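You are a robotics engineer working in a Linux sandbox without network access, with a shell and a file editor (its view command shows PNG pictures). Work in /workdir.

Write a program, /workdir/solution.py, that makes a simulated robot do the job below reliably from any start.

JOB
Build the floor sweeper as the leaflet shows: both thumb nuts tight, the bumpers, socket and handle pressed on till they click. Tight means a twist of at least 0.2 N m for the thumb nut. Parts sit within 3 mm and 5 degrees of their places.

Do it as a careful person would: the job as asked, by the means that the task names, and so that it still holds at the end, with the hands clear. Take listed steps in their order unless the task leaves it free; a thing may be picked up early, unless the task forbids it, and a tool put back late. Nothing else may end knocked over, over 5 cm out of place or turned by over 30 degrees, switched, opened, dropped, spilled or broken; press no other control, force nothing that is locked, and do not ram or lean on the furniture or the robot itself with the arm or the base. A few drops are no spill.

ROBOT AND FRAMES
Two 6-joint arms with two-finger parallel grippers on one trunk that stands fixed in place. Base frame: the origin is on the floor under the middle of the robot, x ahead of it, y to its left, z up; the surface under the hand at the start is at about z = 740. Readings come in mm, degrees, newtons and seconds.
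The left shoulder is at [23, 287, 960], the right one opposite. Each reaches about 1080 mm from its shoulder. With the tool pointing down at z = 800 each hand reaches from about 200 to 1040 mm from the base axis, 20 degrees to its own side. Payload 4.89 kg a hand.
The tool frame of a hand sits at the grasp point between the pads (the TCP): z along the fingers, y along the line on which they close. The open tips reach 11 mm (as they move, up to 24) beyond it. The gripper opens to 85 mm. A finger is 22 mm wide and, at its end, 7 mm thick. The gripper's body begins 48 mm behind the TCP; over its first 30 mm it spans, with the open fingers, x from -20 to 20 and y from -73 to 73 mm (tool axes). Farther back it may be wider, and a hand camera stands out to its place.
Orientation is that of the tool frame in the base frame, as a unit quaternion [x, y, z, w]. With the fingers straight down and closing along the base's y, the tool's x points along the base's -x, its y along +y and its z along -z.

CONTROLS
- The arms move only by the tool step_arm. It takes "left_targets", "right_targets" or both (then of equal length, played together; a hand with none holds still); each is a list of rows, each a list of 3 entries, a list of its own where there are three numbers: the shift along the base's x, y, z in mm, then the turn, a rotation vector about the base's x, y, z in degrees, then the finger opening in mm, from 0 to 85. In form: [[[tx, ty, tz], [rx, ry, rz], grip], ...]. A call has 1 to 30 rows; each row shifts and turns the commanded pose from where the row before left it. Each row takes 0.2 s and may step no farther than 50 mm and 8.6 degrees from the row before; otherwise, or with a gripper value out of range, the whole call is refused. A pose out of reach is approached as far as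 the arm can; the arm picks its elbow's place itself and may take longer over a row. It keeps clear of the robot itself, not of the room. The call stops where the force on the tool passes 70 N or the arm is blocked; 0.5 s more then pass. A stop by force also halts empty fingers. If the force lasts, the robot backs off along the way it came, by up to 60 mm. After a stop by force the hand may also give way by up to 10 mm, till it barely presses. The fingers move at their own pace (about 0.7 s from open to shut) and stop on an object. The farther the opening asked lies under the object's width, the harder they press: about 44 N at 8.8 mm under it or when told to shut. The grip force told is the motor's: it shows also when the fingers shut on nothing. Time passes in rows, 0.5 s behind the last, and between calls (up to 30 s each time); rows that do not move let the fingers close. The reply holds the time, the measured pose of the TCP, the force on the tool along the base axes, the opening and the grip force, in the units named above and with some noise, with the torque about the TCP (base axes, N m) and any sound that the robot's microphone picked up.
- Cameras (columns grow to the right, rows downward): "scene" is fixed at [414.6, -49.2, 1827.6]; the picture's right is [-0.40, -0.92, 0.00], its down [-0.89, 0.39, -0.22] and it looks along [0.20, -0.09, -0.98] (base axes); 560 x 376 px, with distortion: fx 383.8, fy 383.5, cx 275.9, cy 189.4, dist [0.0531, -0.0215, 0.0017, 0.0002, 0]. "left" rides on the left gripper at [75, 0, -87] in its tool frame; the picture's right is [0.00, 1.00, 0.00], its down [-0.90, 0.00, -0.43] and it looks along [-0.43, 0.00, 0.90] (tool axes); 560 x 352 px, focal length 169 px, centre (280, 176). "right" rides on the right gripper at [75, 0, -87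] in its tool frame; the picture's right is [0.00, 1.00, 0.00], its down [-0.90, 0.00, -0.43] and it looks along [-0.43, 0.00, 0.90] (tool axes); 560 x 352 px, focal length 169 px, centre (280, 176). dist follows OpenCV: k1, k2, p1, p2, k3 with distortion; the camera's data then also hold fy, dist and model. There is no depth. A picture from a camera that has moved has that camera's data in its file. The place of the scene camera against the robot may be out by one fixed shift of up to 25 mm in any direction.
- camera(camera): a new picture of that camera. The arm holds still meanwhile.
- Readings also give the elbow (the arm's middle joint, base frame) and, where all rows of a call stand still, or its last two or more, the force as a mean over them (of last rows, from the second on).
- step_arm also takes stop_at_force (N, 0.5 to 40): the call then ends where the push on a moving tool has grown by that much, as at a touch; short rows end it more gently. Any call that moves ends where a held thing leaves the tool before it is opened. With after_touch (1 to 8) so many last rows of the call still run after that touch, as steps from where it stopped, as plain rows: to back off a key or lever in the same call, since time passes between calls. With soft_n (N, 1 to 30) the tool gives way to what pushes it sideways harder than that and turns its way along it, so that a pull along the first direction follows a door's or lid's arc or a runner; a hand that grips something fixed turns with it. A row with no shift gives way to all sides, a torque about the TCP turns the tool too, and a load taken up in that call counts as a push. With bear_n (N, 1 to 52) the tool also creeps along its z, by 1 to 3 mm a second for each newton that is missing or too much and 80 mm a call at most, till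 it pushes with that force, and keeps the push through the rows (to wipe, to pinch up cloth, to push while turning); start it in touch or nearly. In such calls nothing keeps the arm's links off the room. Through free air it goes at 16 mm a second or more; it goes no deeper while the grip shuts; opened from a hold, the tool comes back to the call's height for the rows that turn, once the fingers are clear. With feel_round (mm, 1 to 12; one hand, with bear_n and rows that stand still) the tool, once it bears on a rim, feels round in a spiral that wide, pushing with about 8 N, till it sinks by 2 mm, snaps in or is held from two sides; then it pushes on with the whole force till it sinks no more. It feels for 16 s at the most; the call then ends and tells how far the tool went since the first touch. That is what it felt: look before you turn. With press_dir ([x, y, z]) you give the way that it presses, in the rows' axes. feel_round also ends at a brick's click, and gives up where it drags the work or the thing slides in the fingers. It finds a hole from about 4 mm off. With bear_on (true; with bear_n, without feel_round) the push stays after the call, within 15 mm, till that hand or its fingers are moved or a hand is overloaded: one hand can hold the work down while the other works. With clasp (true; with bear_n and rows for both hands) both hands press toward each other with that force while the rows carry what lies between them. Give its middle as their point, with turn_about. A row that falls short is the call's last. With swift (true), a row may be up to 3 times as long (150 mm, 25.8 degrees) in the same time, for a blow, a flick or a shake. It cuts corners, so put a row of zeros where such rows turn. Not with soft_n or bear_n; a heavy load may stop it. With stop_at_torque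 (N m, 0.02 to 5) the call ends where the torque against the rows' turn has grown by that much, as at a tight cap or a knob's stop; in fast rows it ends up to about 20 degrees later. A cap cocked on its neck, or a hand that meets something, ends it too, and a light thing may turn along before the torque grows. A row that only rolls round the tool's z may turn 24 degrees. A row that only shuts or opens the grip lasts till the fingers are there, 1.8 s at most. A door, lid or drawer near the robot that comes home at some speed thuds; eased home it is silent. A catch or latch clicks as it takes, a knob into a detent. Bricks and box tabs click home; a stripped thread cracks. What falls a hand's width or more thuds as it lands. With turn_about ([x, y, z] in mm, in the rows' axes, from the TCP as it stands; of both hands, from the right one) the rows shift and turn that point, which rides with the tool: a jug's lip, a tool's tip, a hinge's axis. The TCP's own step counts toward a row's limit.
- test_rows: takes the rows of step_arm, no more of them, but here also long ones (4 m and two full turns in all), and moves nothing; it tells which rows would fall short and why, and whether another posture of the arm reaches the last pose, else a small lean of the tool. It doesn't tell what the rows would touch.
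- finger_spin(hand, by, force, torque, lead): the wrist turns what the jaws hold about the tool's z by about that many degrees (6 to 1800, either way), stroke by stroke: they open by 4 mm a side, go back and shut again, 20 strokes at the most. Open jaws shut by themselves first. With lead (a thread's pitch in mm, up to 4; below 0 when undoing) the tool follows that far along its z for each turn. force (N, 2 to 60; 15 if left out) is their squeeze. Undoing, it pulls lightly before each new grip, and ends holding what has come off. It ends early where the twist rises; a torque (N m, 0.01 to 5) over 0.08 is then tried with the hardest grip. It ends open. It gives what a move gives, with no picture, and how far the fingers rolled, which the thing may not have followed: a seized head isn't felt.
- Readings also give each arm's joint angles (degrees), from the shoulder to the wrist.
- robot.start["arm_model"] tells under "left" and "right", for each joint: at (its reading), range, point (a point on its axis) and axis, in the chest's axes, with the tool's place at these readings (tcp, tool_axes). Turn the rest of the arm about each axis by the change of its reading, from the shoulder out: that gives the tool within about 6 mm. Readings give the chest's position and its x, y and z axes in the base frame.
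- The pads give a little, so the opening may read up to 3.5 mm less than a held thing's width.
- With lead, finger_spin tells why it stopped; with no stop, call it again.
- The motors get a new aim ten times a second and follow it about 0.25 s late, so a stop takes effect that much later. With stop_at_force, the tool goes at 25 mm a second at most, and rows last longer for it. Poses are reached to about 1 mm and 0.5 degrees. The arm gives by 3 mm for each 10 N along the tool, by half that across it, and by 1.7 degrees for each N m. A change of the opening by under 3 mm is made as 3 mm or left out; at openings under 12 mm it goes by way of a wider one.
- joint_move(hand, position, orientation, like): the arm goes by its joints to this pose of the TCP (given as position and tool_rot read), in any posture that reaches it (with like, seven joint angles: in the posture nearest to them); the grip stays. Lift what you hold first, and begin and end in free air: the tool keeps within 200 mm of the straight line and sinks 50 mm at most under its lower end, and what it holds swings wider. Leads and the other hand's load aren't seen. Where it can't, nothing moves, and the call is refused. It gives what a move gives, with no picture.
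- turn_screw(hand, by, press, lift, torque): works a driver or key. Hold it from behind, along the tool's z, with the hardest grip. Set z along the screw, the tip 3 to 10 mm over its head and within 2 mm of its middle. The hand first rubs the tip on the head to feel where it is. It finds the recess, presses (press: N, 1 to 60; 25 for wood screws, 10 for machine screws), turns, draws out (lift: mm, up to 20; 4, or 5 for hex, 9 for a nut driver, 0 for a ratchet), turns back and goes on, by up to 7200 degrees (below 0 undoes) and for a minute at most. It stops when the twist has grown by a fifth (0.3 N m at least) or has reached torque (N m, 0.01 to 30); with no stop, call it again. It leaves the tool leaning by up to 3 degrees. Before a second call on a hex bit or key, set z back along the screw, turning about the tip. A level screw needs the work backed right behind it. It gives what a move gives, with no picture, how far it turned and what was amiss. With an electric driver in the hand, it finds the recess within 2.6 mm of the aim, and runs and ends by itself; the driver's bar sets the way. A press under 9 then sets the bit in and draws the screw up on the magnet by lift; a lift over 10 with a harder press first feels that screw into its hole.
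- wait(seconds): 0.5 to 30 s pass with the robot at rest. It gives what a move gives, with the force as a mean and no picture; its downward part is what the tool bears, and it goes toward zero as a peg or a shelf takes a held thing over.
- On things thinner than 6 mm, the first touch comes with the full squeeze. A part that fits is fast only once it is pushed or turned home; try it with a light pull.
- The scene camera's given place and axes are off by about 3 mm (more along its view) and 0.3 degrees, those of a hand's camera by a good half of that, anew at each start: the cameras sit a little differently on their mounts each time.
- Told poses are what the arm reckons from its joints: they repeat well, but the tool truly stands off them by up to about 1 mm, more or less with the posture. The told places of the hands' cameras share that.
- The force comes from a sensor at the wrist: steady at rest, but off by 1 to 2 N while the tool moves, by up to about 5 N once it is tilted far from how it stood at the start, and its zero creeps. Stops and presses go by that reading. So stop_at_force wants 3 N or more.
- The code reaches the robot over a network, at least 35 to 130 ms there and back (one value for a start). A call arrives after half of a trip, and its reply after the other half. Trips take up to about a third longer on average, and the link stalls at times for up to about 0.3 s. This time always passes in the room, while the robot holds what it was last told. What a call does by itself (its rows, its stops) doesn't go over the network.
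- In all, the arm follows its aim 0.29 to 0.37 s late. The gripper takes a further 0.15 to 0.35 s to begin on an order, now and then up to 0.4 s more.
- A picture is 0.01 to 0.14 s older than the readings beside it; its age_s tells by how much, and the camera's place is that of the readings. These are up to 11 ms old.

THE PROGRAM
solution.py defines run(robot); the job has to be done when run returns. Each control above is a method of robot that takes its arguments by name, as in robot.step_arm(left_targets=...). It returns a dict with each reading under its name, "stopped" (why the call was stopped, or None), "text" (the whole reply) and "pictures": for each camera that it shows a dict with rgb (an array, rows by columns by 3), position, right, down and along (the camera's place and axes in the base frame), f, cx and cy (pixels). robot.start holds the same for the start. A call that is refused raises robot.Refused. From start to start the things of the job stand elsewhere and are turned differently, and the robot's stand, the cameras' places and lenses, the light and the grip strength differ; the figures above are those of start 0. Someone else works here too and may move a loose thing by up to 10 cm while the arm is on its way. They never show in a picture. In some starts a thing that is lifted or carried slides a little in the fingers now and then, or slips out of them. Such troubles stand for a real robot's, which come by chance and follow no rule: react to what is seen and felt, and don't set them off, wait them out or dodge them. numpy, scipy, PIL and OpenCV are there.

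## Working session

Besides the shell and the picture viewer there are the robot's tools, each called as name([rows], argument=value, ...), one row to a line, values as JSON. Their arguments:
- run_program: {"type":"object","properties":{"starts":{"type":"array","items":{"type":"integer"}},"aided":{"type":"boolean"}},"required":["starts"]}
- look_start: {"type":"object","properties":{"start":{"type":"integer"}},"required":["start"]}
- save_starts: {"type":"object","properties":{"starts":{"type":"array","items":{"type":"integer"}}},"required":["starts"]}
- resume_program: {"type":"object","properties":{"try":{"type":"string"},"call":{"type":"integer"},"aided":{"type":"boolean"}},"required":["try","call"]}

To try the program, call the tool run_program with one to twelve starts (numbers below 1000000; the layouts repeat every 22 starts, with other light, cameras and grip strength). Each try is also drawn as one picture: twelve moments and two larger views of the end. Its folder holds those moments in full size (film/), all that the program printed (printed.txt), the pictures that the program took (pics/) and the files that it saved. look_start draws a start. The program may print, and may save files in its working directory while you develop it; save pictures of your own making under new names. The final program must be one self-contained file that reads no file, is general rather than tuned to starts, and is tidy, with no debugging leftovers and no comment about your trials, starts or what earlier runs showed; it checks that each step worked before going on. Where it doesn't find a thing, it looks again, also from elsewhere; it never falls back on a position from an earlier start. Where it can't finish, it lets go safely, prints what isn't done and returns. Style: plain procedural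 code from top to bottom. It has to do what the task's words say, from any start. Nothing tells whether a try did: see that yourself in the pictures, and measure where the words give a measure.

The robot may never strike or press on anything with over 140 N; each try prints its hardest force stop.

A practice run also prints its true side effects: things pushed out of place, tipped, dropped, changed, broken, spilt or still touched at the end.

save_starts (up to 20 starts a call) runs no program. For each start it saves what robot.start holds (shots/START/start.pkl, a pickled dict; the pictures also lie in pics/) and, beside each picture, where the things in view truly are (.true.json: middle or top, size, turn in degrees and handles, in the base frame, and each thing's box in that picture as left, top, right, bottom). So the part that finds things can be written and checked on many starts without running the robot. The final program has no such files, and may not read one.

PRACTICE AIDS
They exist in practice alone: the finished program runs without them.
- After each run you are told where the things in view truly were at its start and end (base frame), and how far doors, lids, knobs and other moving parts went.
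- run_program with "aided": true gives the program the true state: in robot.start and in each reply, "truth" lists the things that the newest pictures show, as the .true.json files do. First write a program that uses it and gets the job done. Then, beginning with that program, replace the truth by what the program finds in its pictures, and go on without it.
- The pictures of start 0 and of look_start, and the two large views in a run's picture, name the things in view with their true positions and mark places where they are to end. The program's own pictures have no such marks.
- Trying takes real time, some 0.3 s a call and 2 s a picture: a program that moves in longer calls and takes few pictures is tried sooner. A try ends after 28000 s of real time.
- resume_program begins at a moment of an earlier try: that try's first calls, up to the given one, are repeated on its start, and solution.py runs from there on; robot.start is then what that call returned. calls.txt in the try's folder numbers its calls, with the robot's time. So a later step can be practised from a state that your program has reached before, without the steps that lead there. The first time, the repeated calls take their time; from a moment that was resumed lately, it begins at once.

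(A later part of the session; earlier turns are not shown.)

View /workdir/v/a.png

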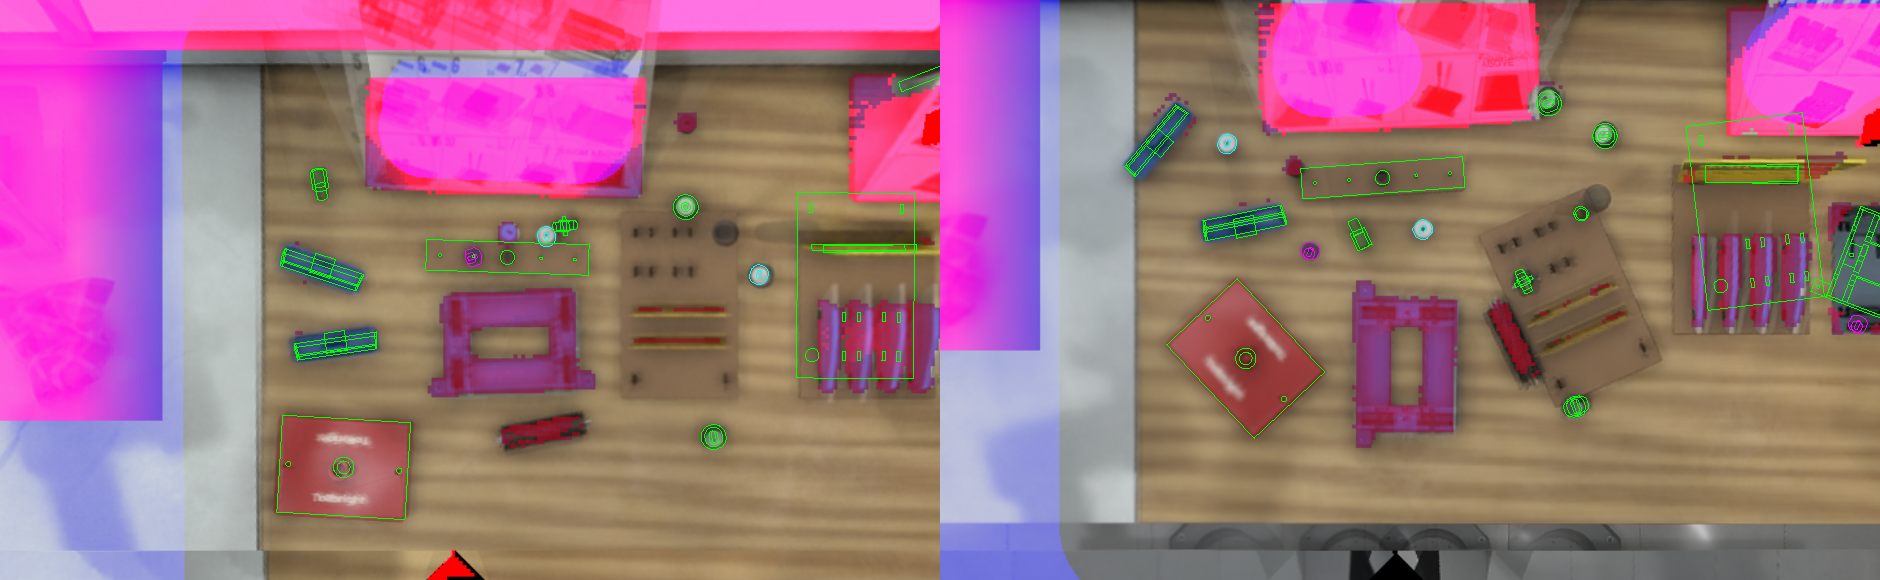

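```bash
cd /workdir && ls -la . src runs | head -100
```

```text
.:
total 88
drwxr-xr-x  8 agent agent 4096 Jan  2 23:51 .
drwxr-xr-x 22 root  root  4096 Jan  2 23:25 ..
-rw-r--r--  1 agent agent 2304 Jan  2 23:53 dev.py
-rw-r--r--  1 agent agent 1120 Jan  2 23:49 e1.py
-rw-r--r--  1 agent agent 1127 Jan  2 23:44 geo0.py
-rw-r--r--  1 agent agent 2197 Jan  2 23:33 lib0.py
-rw-r--r--  1 agent agent  711 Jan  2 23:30 mont.py
-rw-r--r--  1 agent agent  457 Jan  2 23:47 mount0.pkl
drwxr-xr-x  2 agent agent 4096 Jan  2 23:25 pics
-rw-r--r--  1 agent agent  562 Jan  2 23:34 pv.py
drwxr-xr-x  6 agent agent 4096 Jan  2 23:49 runs
-rw-r--r--  1 agent agent 4272 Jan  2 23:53 shapefit.py
drwxr-xr-x 24 agent agent 4096 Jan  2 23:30 shots
-rw-r--r--  1 agent agent 3317 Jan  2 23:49 solution.py
drwxr-xr-x  2 agent agent 4096 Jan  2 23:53 src
drwxr-xr-x  3 agent agent 4096 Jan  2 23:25 start0
-rw-r--r--  1 agent agent  931 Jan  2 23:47 t1.py
-rw-r--r--  1 agent agent 3696 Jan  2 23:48 t2.py
-rw-r--r--  1 agent agent  640 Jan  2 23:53 t3.py
drwxr-xr-x  2 agent agent 4096 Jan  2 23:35 v

runs:
total 24
drwxr-xr-x 6 agent agent 4096 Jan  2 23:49 .
drwxr-xr-x 8 agent agent 4096 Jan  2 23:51 ..
drwxr-xr-x 4 agent agent 4096 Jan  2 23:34 003_start0
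drwxr-xr-x 4 agent agent 4096 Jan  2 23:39 004_start0
drwxr-xr-x 4 agent agent 4096 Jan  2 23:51 005_start8
drwxr-xr-x 4 agent agent 4096 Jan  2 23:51 005_start9

src:
total 52
drwxr-xr-x 2 agent agent  4096 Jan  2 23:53 .
drwxr-xr-x 8 agent agent  4096 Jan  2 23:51 ..
-rw-r--r-- 1 agent agent  1960 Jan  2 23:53 00_head.py
-rw-r--r-- 1 agent agent  3936 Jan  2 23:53 10_solids.py
-rw-r--r-- 1 agent agent  5612 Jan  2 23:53 15_parts.py
-rw-r--r-- 1 agent agent 15285 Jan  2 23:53 20_vision.py
-rw-r--r-- 1 agent agent 11924 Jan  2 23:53 30_world.py
```

```bash
cd /workdir && cat src/00_head.py src/10_solids.py src/15_parts.py
```

```text
"""Builds the floor sweeper in the order of its leaflet.

Lengths are in mm and angles in degrees. A pose is a 4 x 4 matrix in the base frame.
Every part has a solid model. The models are fitted to the pictures of the hand cameras,
on the bench and again in the fingers, and the same models keep the hands clear of things.
"""
import functools
import itertools

import cv2
import numpy as np
from scipy import ndimage
from scipy.spatial import ConvexHull
from scipy.spatial.transform import Rotation

HANDS = ("left", "right")
X, Y, Z = np.eye(3)
RANDOM = np.random.default_rng(1)


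# ---------------------------------------------------------------- poses

def unit(v):
    return v / (np.linalg.norm(v, axis=-1, keepdims=True) + 1e-12)


def turn(vector):
    return cv2.Rodrigues(np.radians(np.asarray(vector, float)))[0]


def turn_of(rotation):
    return Rotation.from_matrix(rotation).as_rotvec(degrees=True)


def turn_onto(a, b):
    """The smallest rotation that takes direction a to direction b."""
    axis = np.cross(a, b)
    if np.linalg.norm(axis) < 1e-6:
        axis = np.cross(a, X if abs(a[0]) < 0.9 else Y)
    return turn(unit(axis) * angle(a, b))


def angle(a, b):
    return float(np.degrees(np.arccos(np.clip(unit(a) @ unit(b), -1, 1))))


def pose(place=(0, 0, 0), rotation=None):
    result = np.eye(4)
    result[:3, 3] = place
    if rotation is not None:
        result[:3, :3] = rotation
    return result


def inverse(p):
    return pose(-p[:3, :3].T @ p[:3, 3], p[:3, :3].T)


def apply(p, points):
    return np.asarray(points, float) @ p[:3, :3].T + p[:3, 3]


def shifted(p, by):
    return pose(p[:3, 3] + by, p[:3, :3])


def apart(a, b):
    """Distance and angle between two poses."""
    cosine = (np.sum(a[:3, :3] * b[:3, :3]) - 1) / 2
    return float(np.linalg.norm(a[:3, 3] - b[:3, 3])), float(np.degrees(np.arccos(np.clip(cosine, -1, 1))))


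def heading(v):
    return float(np.degrees(np.arctan2(v[1], v[0])))


# ---------------------------------------------------------------- solid models

BENCH, DARK, WHITE, GREY, YELLOW, BLUE, RED, GREEN, STEEL, HIDDEN = range(10)
NOTHING = -1


def box(xs, ys, zs, paint):
    return np.array(list(itertools.product(xs, ys, zs)), float), paint


def lathe(profile, paint, at=(0, 0), sides=24):
    """A convex solid turned about z, from (radius, height) pairs."""
    around = (np.arange(sides) + 0.5) * 2 * np.pi / sides
    grow = 2 / (1 + np.cos(np.pi / sides))
    return np.array([[at[0] + grow * r * np.cos(a), at[1] + grow * r * np.sin(a), z]
                     for r, z in profile for a in around]), paint


def model(solids, spacing=2.0):
    """The face planes of convex solids, with sample points along their edges and on their skin."""
    planes, first, edges, facets = [], [], [], []
    for corners, paint in solids:
        hull = ConvexHull(corners)
        first.append(len(planes))
        planes.extend(np.unique(hull.equations.round(5), axis=0))
        facets.extend((corners[three], plane[:3], paint) for three, plane in zip(hull.simplices, hull.equations))
        for i, j in np.argwhere(hull.neighbors > np.arange(len(hull.simplices))[:, None]):
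            one, two = hull.equations[i, :3], hull.equations[hull.neighbors[i, j], :3]
            if one @ two < 0.9999 and paint != HIDDEN:
                a, b = corners[np.delete(hull.simplices[i], j)]
                count = max(1, round(np.linalg.norm(b - a) / spacing))
                edges.extend([a + (b - a) * (k + 0.5) / count, unit(b - a), one, two] for k in range(count))
    edges, corners = np.array(edges).reshape(-1, 4, 3), np.vstack([c for c, _ in solids])
    middle = (corners.min(axis=0) + corners.max(axis=0)) / 2
    shape = {"solids": solids, "planes": np.array(planes), "first": np.array(first), "corners": corners,
             "paint": np.array([paint for _, paint in solids]), "middle": middle,
             "radius": np.linalg.norm(corners - middle, axis=1).max(),
             "point": edges[:, 0], "tangent": edges[:, 1], "one": edges[:, 2], "two": edges[:, 3]}
    triangles, normals, colours = (np.array(column) for column in zip(*facets))
    area = np.linalg.norm(np.cross(triangles[:, 1] - triangles[:, 0], triangles[:, 2] - triangles[:, 0]), axis=1)
    chosen = RANDOM.choice(len(area), 1500, p=area / area.sum())
    skin = np.einsum("nk,nkj->nj", RANDOM.dirichlet([1, 1, 1], len(chosen)), triangles[chosen])
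    outside = np.flatnonzero(distance_to(shape, skin + 0.03 * normals[chosen]) > 0)[:400]
    shape.update(skin=skin[outside], skin_normal=normals[chosen[outside]], skin_paint=colours[chosen[outside]])
    return shape


def cast(shape, eye, rays):
    """Depth, paint and surface normal where rays from one eye first meet a model."""
    normals, first = shape["planes"][:, :3].astype(np.float32), shape["first"]
    slope = normals @ rays.T.astype(np.float32)
    slope[np.abs(slope) < 1e-7] = 1e-7
    depth = -(normals @ eye + shape["planes"][:, 3]).astype(np.float32)[:, None] / slope
    enter, leave = np.where(slope < 0, depth, -np.inf), np.where(slope > 0, depth, np.inf)
    best, face, paint = np.full(len(rays), 1e6), np.zeros(len(rays), int), np.full(len(rays), NOTHING)
    for begin, end, colour in zip(first, np.append(first[1:], len(normals)), shape["paint"]):
        near = enter[begin:end].max(axis=0)
        hit = np.flatnonzero((near < leave[begin:end].min(axis=0)) & (near > 0) & (near < best))
        best[hit], paint[hit] = near[hit], colour
        face[hit] = begin + enter[begin:end, hit].argmax(axis=0)
    return best, paint, np.where(paint[:, None] == NOTHING, 0, normals[face])


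def distance_to(shape, points):
    """A lower bound of the distance from each point to a model, below zero inside it."""
    height = points @ shape["planes"][:, :3].T + shape["planes"][:, 3]
    return np.maximum.reduceat(height, shape["first"], axis=1).min(axis=1)


# ---------------------------------------------------------------- the parts

STUD_X, STUD_TOP, WALL_TOP = 85.6, 57.0, 26.6
PIN_X, PIN_Y, PIN_TOP, EAR_TOP = 116.0, -64.0, 21.0, 9.0
COVER_TOP, BOSS_TOP = 16.0, 35.0
HANDLE_LENGTH = 209.0


def chassis_solids():
    """The chassis: x along the roller, the ears toward -y, z from the bench."""
    solids, wall = [], (5, WALL_TOP)
    for s in (-1, 1):
        inner, outer = (s * 65.9, s * 74.1), (s * 93.7, s * 99)
        solids += [box((-99, 99), (s * 71, s * 75), wall, GREY),
                   box((-66, 66), (s * 27.3, s * 71), (5, 7), GREY),
                   box((-66, 66), (s * 27.3, s * 29.5), (5, 12.8), GREY),
                   box((s * 74.1, s * 93.7), (-17, 17), wall, GREY),
                   box((s * 99, s * 124), (-74.8, -53.5), (5, EAR_TOP), GREY),
                   box(outer, (-71, 71), (5, 17), GREY),
                   box(outer, (-36.2, 36.2), wall, GREY),
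                   box(inner, (-22.3, 22.3), (5, 16.5), GREY),
                   lathe([(2.9, WALL_TOP), (2.9, STUD_TOP - 1), (2.1, STUD_TOP)], STEEL, (s * STUD_X, 0), 10),
                   lathe([(2.5, EAR_TOP), (2.5, PIN_TOP)], STEEL, (s * PIN_X, PIN_Y), 10)]
        for t in (-1, 1):
            solids += [box(outer, (t * 43.8, t * 71), wall, GREY),
                       box(inner, (t * 43.8, t * 71), wall, GREY),
                       box(inner, (t * 27.8, t * 36.2), wall, GREY),
                       box(inner, (t * 27.8, t * 71), (5, 17), GREY),
                       box(inner, (t * 4.1, t * 22.3), wall, GREY)]
    return solids


def pan_solids():
    solids = [box((-61.5, 61.5), (-16, 16), (0, 2), BLUE), box((-15.7, 15.7), (-3, 3), (2, 32), BLUE)]
    levels = ((61.5, 16.0, 0), (63.7, 18.2, 20))
    for s in (-1, 1):
        solids.append((np.array([[t * x, s * (y - inset), z] for x, y, z in levels
                                 for t in (-1, 1) for inset in (0, 2.2)]), BLUE))
        solids.append((np.array([[s * (x - inset), t * y, z] for x, y, z in levels
                                 for t in (-1, 1) for inset in (0, 2.2)]), BLUE))
    return solids


def rack_solids():
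    """The board that holds the combs and the handle: x from the first comb toward the second."""
    solids = [box((-84, 201), (-90, 90), (0, 8), BENCH), lathe([(10.5, 8), (10.5, 30)], BENCH, (166, -66), 12)]
    forks = [(-60, y) for y in (-70, 70)] + [(x, y) for x in (107, 167) for y in (-17, 6, 44, 67)]
    return solids + [box((x - 7, x + 7), (y - 2.5, y + 2.5), (8, 33), BENCH) for x, y in forks]


SHAPES = {
    "chassis": model(chassis_solids(), 3.0),
    "roller": model([lathe([(18.2, -62), (18.2, 62)], DARK), lathe([(2.7, -73.4), (2.7, 73.4)], STEEL, sides=10)]),
    "wheel": model([lathe([(17, -6.2), (19, -4.3), (19, 4.3), (17, 6.2)], DARK),
                    lathe([(13.4, -6.3), (13.4, 6.3)], WHITE), lathe([(6.5, -8.4), (6.5, 8.4)], WHITE, sides=12),
                    lathe([(2.75, -14.7), (2.75, 14.7)], STEEL, sides=10)]),
    "comb": model([box((-71.5, 71.5), (-1.55, 1.55), (-13, 13), YELLOW)]),
    "pan": model(pan_solids()),
    "cover": model([box((-98.6, 98.6), (-74.6, 74.6), (0, COVER_TOP), RED),
                    lathe([(15.7, 1), (15.7, BOSS_TOP)], RED), lathe([(9.6, 1), (9.6, BOSS_TOP + 0.1)], STEEL)]
                   + [lathe([(4, 1), (4, COVER_TOP + 0.1)], STEEL, (s * STUD_X, 0), 12) for s in (-1, 1)], 2.5),
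    "nut": model([lathe([(13.4, -3.5), (13.4, 7.5)], DARK), lathe([(8, -7.5), (8, 0)], DARK),
                  lathe([(2.9, -7.6), (2.9, 7.6)], STEEL, sides=12)]),
    "bumper": model([lathe([(13.6, -7), (13.6, 7)], WHITE), lathe([(3.1, -7.1), (3.1, 7.1)], STEEL, sides=12)]),
    "socket": model([lathe([(12.1, -5), (12.1, 23)], GREEN), lathe([(6.9, -23), (7.9, -21.5), (7.9, 0)], GREEN),
                     lathe([(8, 0), (8, 23.1)], STEEL)]),
    "handle": model([lathe([(9.8, 131), (10.8, 133), (10.8, 204), (7.8, HANDLE_LENGTH)], DARK),
                     lathe([(7, 0), (8, 1.5), (8, 140)], STEEL)]),
    "rack": model(rack_solids(), 4.0),
    "strip": model([box((-125, 125), (-23.5, 23.5), (0, 8), BENCH), lathe([(11, 8), (11, 20)], BENCH, sides=12)]
                   + [lathe([(2.2, 8), (2.2, 17)], BENCH, (x, 0), 8) for x in (-104, -52, 52, 104)], 3.0),
}
ROUND = ("roller", "wheel", "nut", "bumper", "socket", "handle")
COUNTS = {"chassis": 1, "cover": 1, "pan": 2, "comb": 2, "handle": 1, "roller": 1, "socket": 1,
          "wheel": 4, "nut": 2, "bumper": 2}


def tip_of(gap):
    """How far the finger tips reach beyond the TCP: the fingers swing on links."""
    return float(np.sqrt(57.5 ** 2 - (gap / 2 - 5.5) ** 2) - 33.2)


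@functools.cache
def fingers_model(gap):
    """The pads, links and palm in the tool frame."""
    half, tip = gap / 2, tip_of(gap)
    solids = [box((-20, 20), (-36, 36), (-70, -52), HIDDEN), box((-34, 34), (-36, 36), (-90, -66), HIDDEN)]
    sections = ((11, [(half, tip), (half + 7.5, tip), (half, tip - 38), (half + 7.5, tip - 38)]),
                (8, [(half + 5, tip - 6), (half + 11, tip - 8), (half + 14, tip - 40), (half + 5, tip - 40)]),
                (19.5, [(half + 1, tip - 46), (half + 6, tip - 41), (half + 13, tip - 43), (half + 15, tip - 49),
                        (21, -66), (6, -66)]),
                (14, [(half + 8, tip - 43), (half + 29, tip - 47), (half + 33, tip - 55), (half / 2 + 50, -68),
                      (21, -68)]))
    for s, (wide, corners) in itertools.product((-1, 1), sections):
        solids.append((np.array([[x, s * y, z] for x in (-wide, wide) for y, z in corners]), HIDDEN))
    return model(solids)
```

```bash
cd /workdir && cat src/20_vision.py
```

```text
# ---------------------------------------------------------------- pictures

WOOD = np.array([1.19, 1.0, 0.725])
MOUNT = {}
CAST = {}


def wood_colour(rgb):
    top = cv2.GaussianBlur(rgb[:rgb.shape[0] // 2 + 15], (0, 0), 1.5)
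    hue, saturation, value = cv2.split(cv2.cvtColor(top, cv2.COLOR_RGB2HSV))
    wood = (hue > 11) & (hue < 27) & (saturation > 65) & (saturation < 160) & (value > 60)
    return np.median(top[wood], axis=0) if wood.sum() > 500 else WOOD * 120


def soft(value, width):
    return np.clip(0.5 + value / (2 * width), 0, 1)


def paints(image):
    """How much each pixel of a picture, balanced against the wood, looks like each paint."""
    red, green, blue = cv2.split(cv2.GaussianBlur(image, (0, 0), 0.6))
    total = red + green + blue
    light = total / WOOD.sum()
    a, b = (red - green) / (total + 0.15), ((red + green) / 2 - blue) / (total + 0.15)
    warm = 0.55 * a + 0.83 * b
    out = np.zeros(image.shape[:2] + (8,), np.float32)
    out[..., RED] = soft(a - 0.8 * b - 0.035, 0.02) * soft(a - 0.07, 0.02) * soft(light - 0.1, 0.03)
    out[..., GREEN] = soft(-a - 0.01, 0.02) * soft(b - 0.045, 0.02) * soft(light - 0.12, 0.04)
    out[..., BLUE] = soft(-warm - 0.125, 0.03) * soft(light - 0.1, 0.03)
    out[..., YELLOW] = soft(b - 0.235, 0.035) * (1 - out[..., RED]) * (1 - out[..., GREEN])
    plain = np.clip(1 - out.sum(axis=2), 0, 1)
    brown = soft(warm - 0.075, 0.025) * soft(light - 0.11, 0.04)
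    out[..., BENCH] = plain * brown
    out[..., DARK] = plain * (1 - brown) * soft(0.75 - light, 0.15)
    out[..., WHITE] = plain * (1 - brown) * soft(light - 0.75, 0.15)
    out[..., GREY] = plain * (1 - brown) * soft(light - 0.25, 0.1)
    return out


def make_view(picture, hand, tool, gap):
    rgb = picture["rgb"]
    wood = wood_colour(rgb)
    tint = CAST.setdefault(hand, wood / wood[1] / WOOD)
    image = (rgb / (tint * wood[1])).astype(np.float32)
    axes = np.array([picture["right"], picture["down"], picture["along"]], float).T
    return {"hand": hand, "tool": tool, "gap": gap, "image": image, "paint": paints(image),
            "told": pose(picture["position"], Rotation.from_matrix(axes).as_matrix()),
            "f": picture["f"], "centre": np.array([picture["cx"], picture["cy"]]) - 0.5}


def eye_of(view):
    return view["told"] @ MOUNT[view["hand"]]


def to_pixels(view, points):
    """Pixels of points that are given in the camera's frame."""
    return points[..., :2] / np.maximum(points[..., 2:], 1.0) * view["f"] + view["centre"]


def project(view, points):
    return to_pixels(view, apply(inverse(eye_of(view)), points))


def to_rays(view, pixels):
    """Rays of unit depth in the camera's frame."""
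    flat = (pixels - view["centre"]) / view["f"]
    return np.concatenate([flat, np.ones(flat.shape[:-1] + (1,))], axis=-1)


def sample(image, pixels, border=cv2.BORDER_REPLICATE):
    pixels = pixels.astype(np.float32)
    return cv2.remap(image, pixels[..., 0], pixels[..., 1], cv2.INTER_LINEAR, borderMode=border)


def outline_mask(view, bodies, margin=0):
    """The pixels that these (model, pose) bodies cover."""
    mask = np.zeros(view["image"].shape[:2], np.uint8)
    for shape, place in bodies:
        local = inverse(eye_of(view)) @ place
        for corners, _ in shape["solids"]:
            points = apply(local, corners)
            if points[:, 2].min() > 1:
                pixels = np.round(np.clip(to_pixels(view, points), -3000, 3000) * 8).astype(np.int32)
                cv2.fillConvexPoly(mask, cv2.convexHull(pixels), 1, shift=3)
    return cv2.dilate(mask, np.ones((2 * margin + 1,) * 2, np.uint8)) > 0


def open_pixels(view):
    """1 where the hand's own fingers leave the view free."""
    if "open" not in view:
        free = ~outline_mask(view, [(fingers_model(round(view["gap"])), view["tool"])], 2)
        free[:2], free[-2:], free[:, :2], free[:, -2:] = False, False, False, False
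        view["open"] = free.astype(np.float32)
    return view["open"]


# ---------------------------------------------------------------- fitting models to pictures

def visible_edges(view, shape, place, others):
    """The edge samples of a model that stand free in a view, with the paints on their two sides."""
    local = inverse(eye_of(view)) @ place
    back = inverse(local)
    sight = back[:3, 3] - shape["point"]
    one, two = np.sum(sight * shape["one"], axis=1), np.sum(sight * shape["two"], axis=1)
    crease = (one > 0) & (two > 0) & (np.sum(shape["one"] * shape["two"], axis=1) < 0.5)
    points = apply(local, shape["point"])
    pixels = to_pixels(view, points)
    free = sample(open_pixels(view), pixels[None], cv2.BORDER_CONSTANT)[0] > 0.99
    along = to_pixels(view, points + shape["tangent"] @ local[:3, :3].T) - pixels
    broad = np.linalg.norm(along, axis=1) * points[:, 2] / view["f"] > 0.35
    index = np.flatnonzero(((one * two < 0) | crease) & free & broad & (points[:, 2] > 20))
    if not len(index):
        return index, np.zeros((0, 2), int)
    normal = unit(along[index, ::-1] * [1, -1])
    rays = to_rays(view, pixels[index, None] + normal[:, None] * np.array([-2.2, -0.3, 0.3, 2.2])[:, None])
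    rays = rays.reshape(-1, 3)
    depth, paint, facing = cast(shape, back[:3, 3], rays @ back[:3, :3].T)
    own = np.ones(len(rays), bool)
    for other, where in others:
        seen_from = inverse(where) @ eye_of(view)
        ways = rays @ seen_from[:3, :3].T
        miss = np.linalg.norm(np.cross(unit(ways), other["middle"] - seen_from[:3, 3]), axis=1)
        near = np.flatnonzero(miss < other["radius"])
        if len(near):
            far, colour, _ = cast(other, seen_from[:3, 3], ways[near])
            nearer = far < depth[near]
            near = near[nearer]
            depth[near], paint[near], facing[near], own[near] = far[nearer], colour[nearer], 0, False
    depth, paint, own = depth.reshape(-1, 4), paint.reshape(-1, 4), own.reshape(-1, 4)
    bend = np.linalg.norm(np.diff(facing.reshape(-1, 4, 3), axis=1), axis=2)
    change = (np.diff(paint, axis=1) != 0) | (bend > 1.05)
    in_front = depth[:, 1:3].min(axis=1) > points[index, 2] - 5
    keep = in_front & own[:, 1:3].any(axis=1) & change[:, 1] & ~change[:, 0] & ~change[:, 2]
    keep &= (paint != HIDDEN).all(axis=1)
    return index[keep], paint[keep, 1:3]


def find_edges(view, shape, place, others, reach):
    """Searches across each expected edge for the real one; gives model points, normals, pixels and weights."""
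    index, sides = visible_edges(view, shape, place, others)
    if not len(index):
        return np.zeros((0, 3)), np.zeros((0, 2)), np.zeros((0, 2)), np.zeros(0)
    points = shape["point"][index]
    pixels = project(view, apply(place, points))
    along = unit(project(view, apply(place, points + shape["tangent"][index])) - pixels)
    normal = along[:, ::-1] * [1, -1]
    offsets = np.arange(-2 * np.ceil(reach) - 4, 2 * np.ceil(reach) + 5) / 2
    line = pixels[:, None] + normal[:, None] * offsets[:, None]
    colour = sum(sample(view["image"], line + along[:, None] * k) for k in (-1, 0, 1)) / 3
    slope = np.linalg.norm(ndimage.gaussian_filter1d(colour, 1.2, axis=1, order=1), axis=2) * 2
    looks = np.concatenate([sample(view["paint"][..., :4], line), sample(view["paint"][..., 4:], line)], axis=2)
    rows = np.arange(len(index))
    agree = np.ones((len(index), len(offsets) - 8))
    for side, part in ((0, slice(0, -8)), (1, slice(8, None))):
        here, there = sides[:, side], sides[:, 1 - side]
        alike = looks[rows, part, np.clip(here, 0, 7)]
        unlike = 1 - 0.6 * looks[rows, part, np.clip(there, 0, 7)] * (there != STEEL)[:, None]
        agree *= np.where((here == NOTHING)[:, None], unlike, np.where((here == STEEL)[:, None], 0.6, 0.1 + 0.9 * alike))
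    middle = slope[:, 4:-4]
    peak = (middle >= slope[:, 3:-5]) & (middle > slope[:, 5:-3])
    score = peak * agree * middle ** 2 / (middle ** 2 + 0.06 ** 2)
    best = np.argmax(score * np.sqrt(middle) * np.exp(-0.5 * (offsets[4:-4] / reach) ** 2), axis=1)
    low, top, high = (slope[rows, best + k] for k in (3, 4, 5))
    fine = np.clip(0.25 * (high - low) / np.maximum(2 * top - low - high, 1e-6), -0.25, 0.25)
    return points, normal, pixels + normal * (offsets[best + 4] + fine)[:, None], score[rows, best]


def edge_rows(view, place, edges, pivot):
    """Edge errors in pixels, and how they change with the body's pose and with the camera's mount."""
    points, normal, found, _ = edges
    eye = eye_of(view)
    world = apply(place, points)
    local = apply(inverse(eye), world)
    error = np.sum((found - to_pixels(view, local)) * normal, axis=1)
    pull = np.column_stack([normal, -np.sum(normal * local[:, :2], axis=1) / local[:, 2]]) * view["f"] / local[:, 2:]
    in_world = pull @ eye[:3, :3].T
    by_body = np.hstack([in_world, np.radians(np.cross(world - pivot[:3, 3], in_world))])
    by_mount = -np.hstack([pull, np.radians(np.cross(local, pull))])
    return error, by_body, by_mount


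def nudged(place, step):
    return pose(place[:3, 3] + step[:3], turn(step[3:]) @ place[:3, :3])


def offset_of(place, origin):
    return np.concatenate([place[:3, 3] - origin[:3, 3], turn_of(place[:3, :3] @ origin[:3, :3].T)])


def fit_edges(views, shape, guess, leeway, others=(), reaches=(5, 3, 2, 1.5), pivot=None):
    """Refines a pose. Leeway is how far the guess may be off along and about the axes of the pivot.

    Gives the pose and the share of the expected edges that were found in place.
    """
    origin = pose(apply(guess, shape["middle"])) if pivot is None else pivot
    axes = np.kron(np.eye(2), origin[:3, :3])
    stiffness = axes @ np.diag(1 / np.asarray(leeway, float) ** 2) @ axes.T
    pivot, place, share = origin, guess, 0.0
    for reach in reaches:
        edges = [find_edges(view, shape, place, others, reach) for view in views]
        trust = np.concatenate([found[3] for found in edges] + [[]])
        if len(trust) < 8:
            return place, 0.0
        for _ in range(4):
            rows = [edge_rows(view, place, found, pivot) for view, found in zip(views, edges)]
            error, slope = np.concatenate([r[0] for r in rows]), np.vstack([r[1] for r in rows])
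            weight = trust / (1 + (error / (0.4 * reach)) ** 2) ** 1.5
            pivot = nudged(pivot, np.linalg.solve(slope.T @ (slope * weight[:, None]) + stiffness,
                                                  slope.T @ (weight * error) - stiffness @ offset_of(pivot, origin)))
            place = pivot @ inverse(origin) @ guess
        share = float(np.mean(np.minimum(1, 4 * trust) * np.exp(-0.5 * (error / 0.8) ** 2)))
    return place, share


def fit_mounts(views, shape, guess, leeway, others=(), reaches=(5, 3, 2, 1.5, 1.5)):
    """Fits a body and, with it, how the hand cameras really sit on their mounts."""
    stiffness = np.diag(1 / np.concatenate([leeway, [1.2, 1.2, 4, 0.2, 0.2, 0.2] * 2]) ** 2)
    place = guess
    for reach in reaches:
        edges = [find_edges(view, shape, place, others, reach) for view in views]
        for _ in range(4):
            state = np.concatenate([offset_of(place, guess)] + [offset_of(MOUNT[hand], np.eye(4)) for hand in HANDS])
            matrix, vector = stiffness.copy(), -stiffness @ state
            for view, found in zip(views, edges):
                error, by_body, by_mount = edge_rows(view, place, found, place)
                slope = np.hstack([by_body] + [by_mount * (hand == view["hand"]) for hand in HANDS])
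                weight = 0.2 * found[3] / (1 + (error / (0.5 * reach)) ** 2) ** 1.5
                matrix += slope.T @ (slope * weight[:, None])
                vector += slope.T @ (weight * error)
            step = np.linalg.solve(matrix, vector).reshape(3, 6)
            place = nudged(place, step[0])
            for hand, change in zip(HANDS, step[1:]):
                MOUNT[hand] = MOUNT[hand] @ pose(change[:3], turn(change[3:]))
    return place


def paint_table(view, others):
    """For each pixel and paint: 1 where it shows, -1 where it doesn't, little where that tells nothing."""
    table = np.zeros(view["image"].shape[:2] + (10,), np.float32)
    table[..., :8] = 2 * view["paint"] - 1
    for paint in range(1, 8):
        alike = {paint, GREY} if paint in (DARK, WHITE) else {paint}
        explained = outline_mask(view, [body for body in others if alike & set(body[0]["paint"])], 1)
        table[explained, paint] = np.minimum(table[explained, paint], 0.15)
    return table * open_pixels(view)[..., None]


def paint_score(views, tables, shape, places, count):
    """For each pose, how much of the model's visible skin lies on pixels of its own paint."""
    score, seen = np.zeros(len(places)), np.full(len(places), 1e-6)
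    for view, table in zip(views, tables):
        local = (inverse(eye_of(view)) @ places).astype(np.float32)
        points = local[:, :3, :3] @ shape["skin"][:count].T.astype(np.float32) + local[:, :3, 3:]
        normals = local[:, :3, :3] @ shape["skin_normal"][:count].T.astype(np.float32)
        facing = np.maximum(0, -np.sum(points * normals, axis=1) / np.linalg.norm(points, axis=1))
        scale = view["f"] / np.maximum(points[:, 2], 1)
        column = np.clip(points[:, 0] * scale + view["centre"][0] + 0.5, 0, table.shape[1] - 1).astype(int)
        row = np.clip(points[:, 1] * scale + view["centre"][1] + 0.5, 0, table.shape[0] - 1).astype(int)
        value = table[row, column, shape["skin_paint"][:count]]
        score += np.sum(facing * value, axis=1)
        seen += np.sum(facing * (value != 0), axis=1)
    return score, score / seen


def jostled(places, pivots, spread):
    """Poses moved at random along and about the axes of their pivots."""
    noise = RANDOM.normal(size=(len(places), 6)) * spread
    moves = np.tile(np.eye(4), (len(places), 1, 1))
    moves[:, :3, 3], moves[:, :3, :3] = noise[:, :3], Rotation.from_rotvec(noise[:, 3:], degrees=True).as_matrix()
    return pivots @ moves @ np.linalg.inv(pivots) @ places


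def search_pose(views, tables, shape, places, leeway, others, pivot=None, tries=5):
    """Climbs from the best of many guesses, first by paint and then by edges; gives a pose and its merit."""
    places = places[np.argsort(-paint_score(views, tables, shape, places, 100)[0])]
    best = (places[0], 0.0)
    for _ in range(tries):
        place = places[0]
        differs = np.linalg.norm(places[:, :3, 2] - place[:3, 2], axis=1) > 0.4
        differs |= np.linalg.norm(places[:, :3, 3] - place[:3, 3], axis=1) > 6
        if shape["radius"] > 60:
            differs |= places[:, :3, 0] @ place[:3, 0] < 0.9
        for scale in (1, 0.7, 0.5, 0.35, 0.2, 0.12):
            centre = pose(apply(place, shape["middle"])) if pivot is None else pivot
            near = jostled(np.tile(place, (50, 1, 1)), centre, np.multiply(leeway, scale))
            near[0] = place
            place = near[np.argmax(paint_score(views, tables, shape, near, 400)[0])]
        place, share = fit_edges(views, shape, place, leeway, others, (4, 2.5, 1.5), pivot)
        merit = share * (0.5 + 0.5 * paint_score(views, tables, shape, place[None], 400)[1][0])
        if merit > best[1]:
            best = (place, merit)
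        places = places[differs]
        if not len(places):
            break
    return best
```

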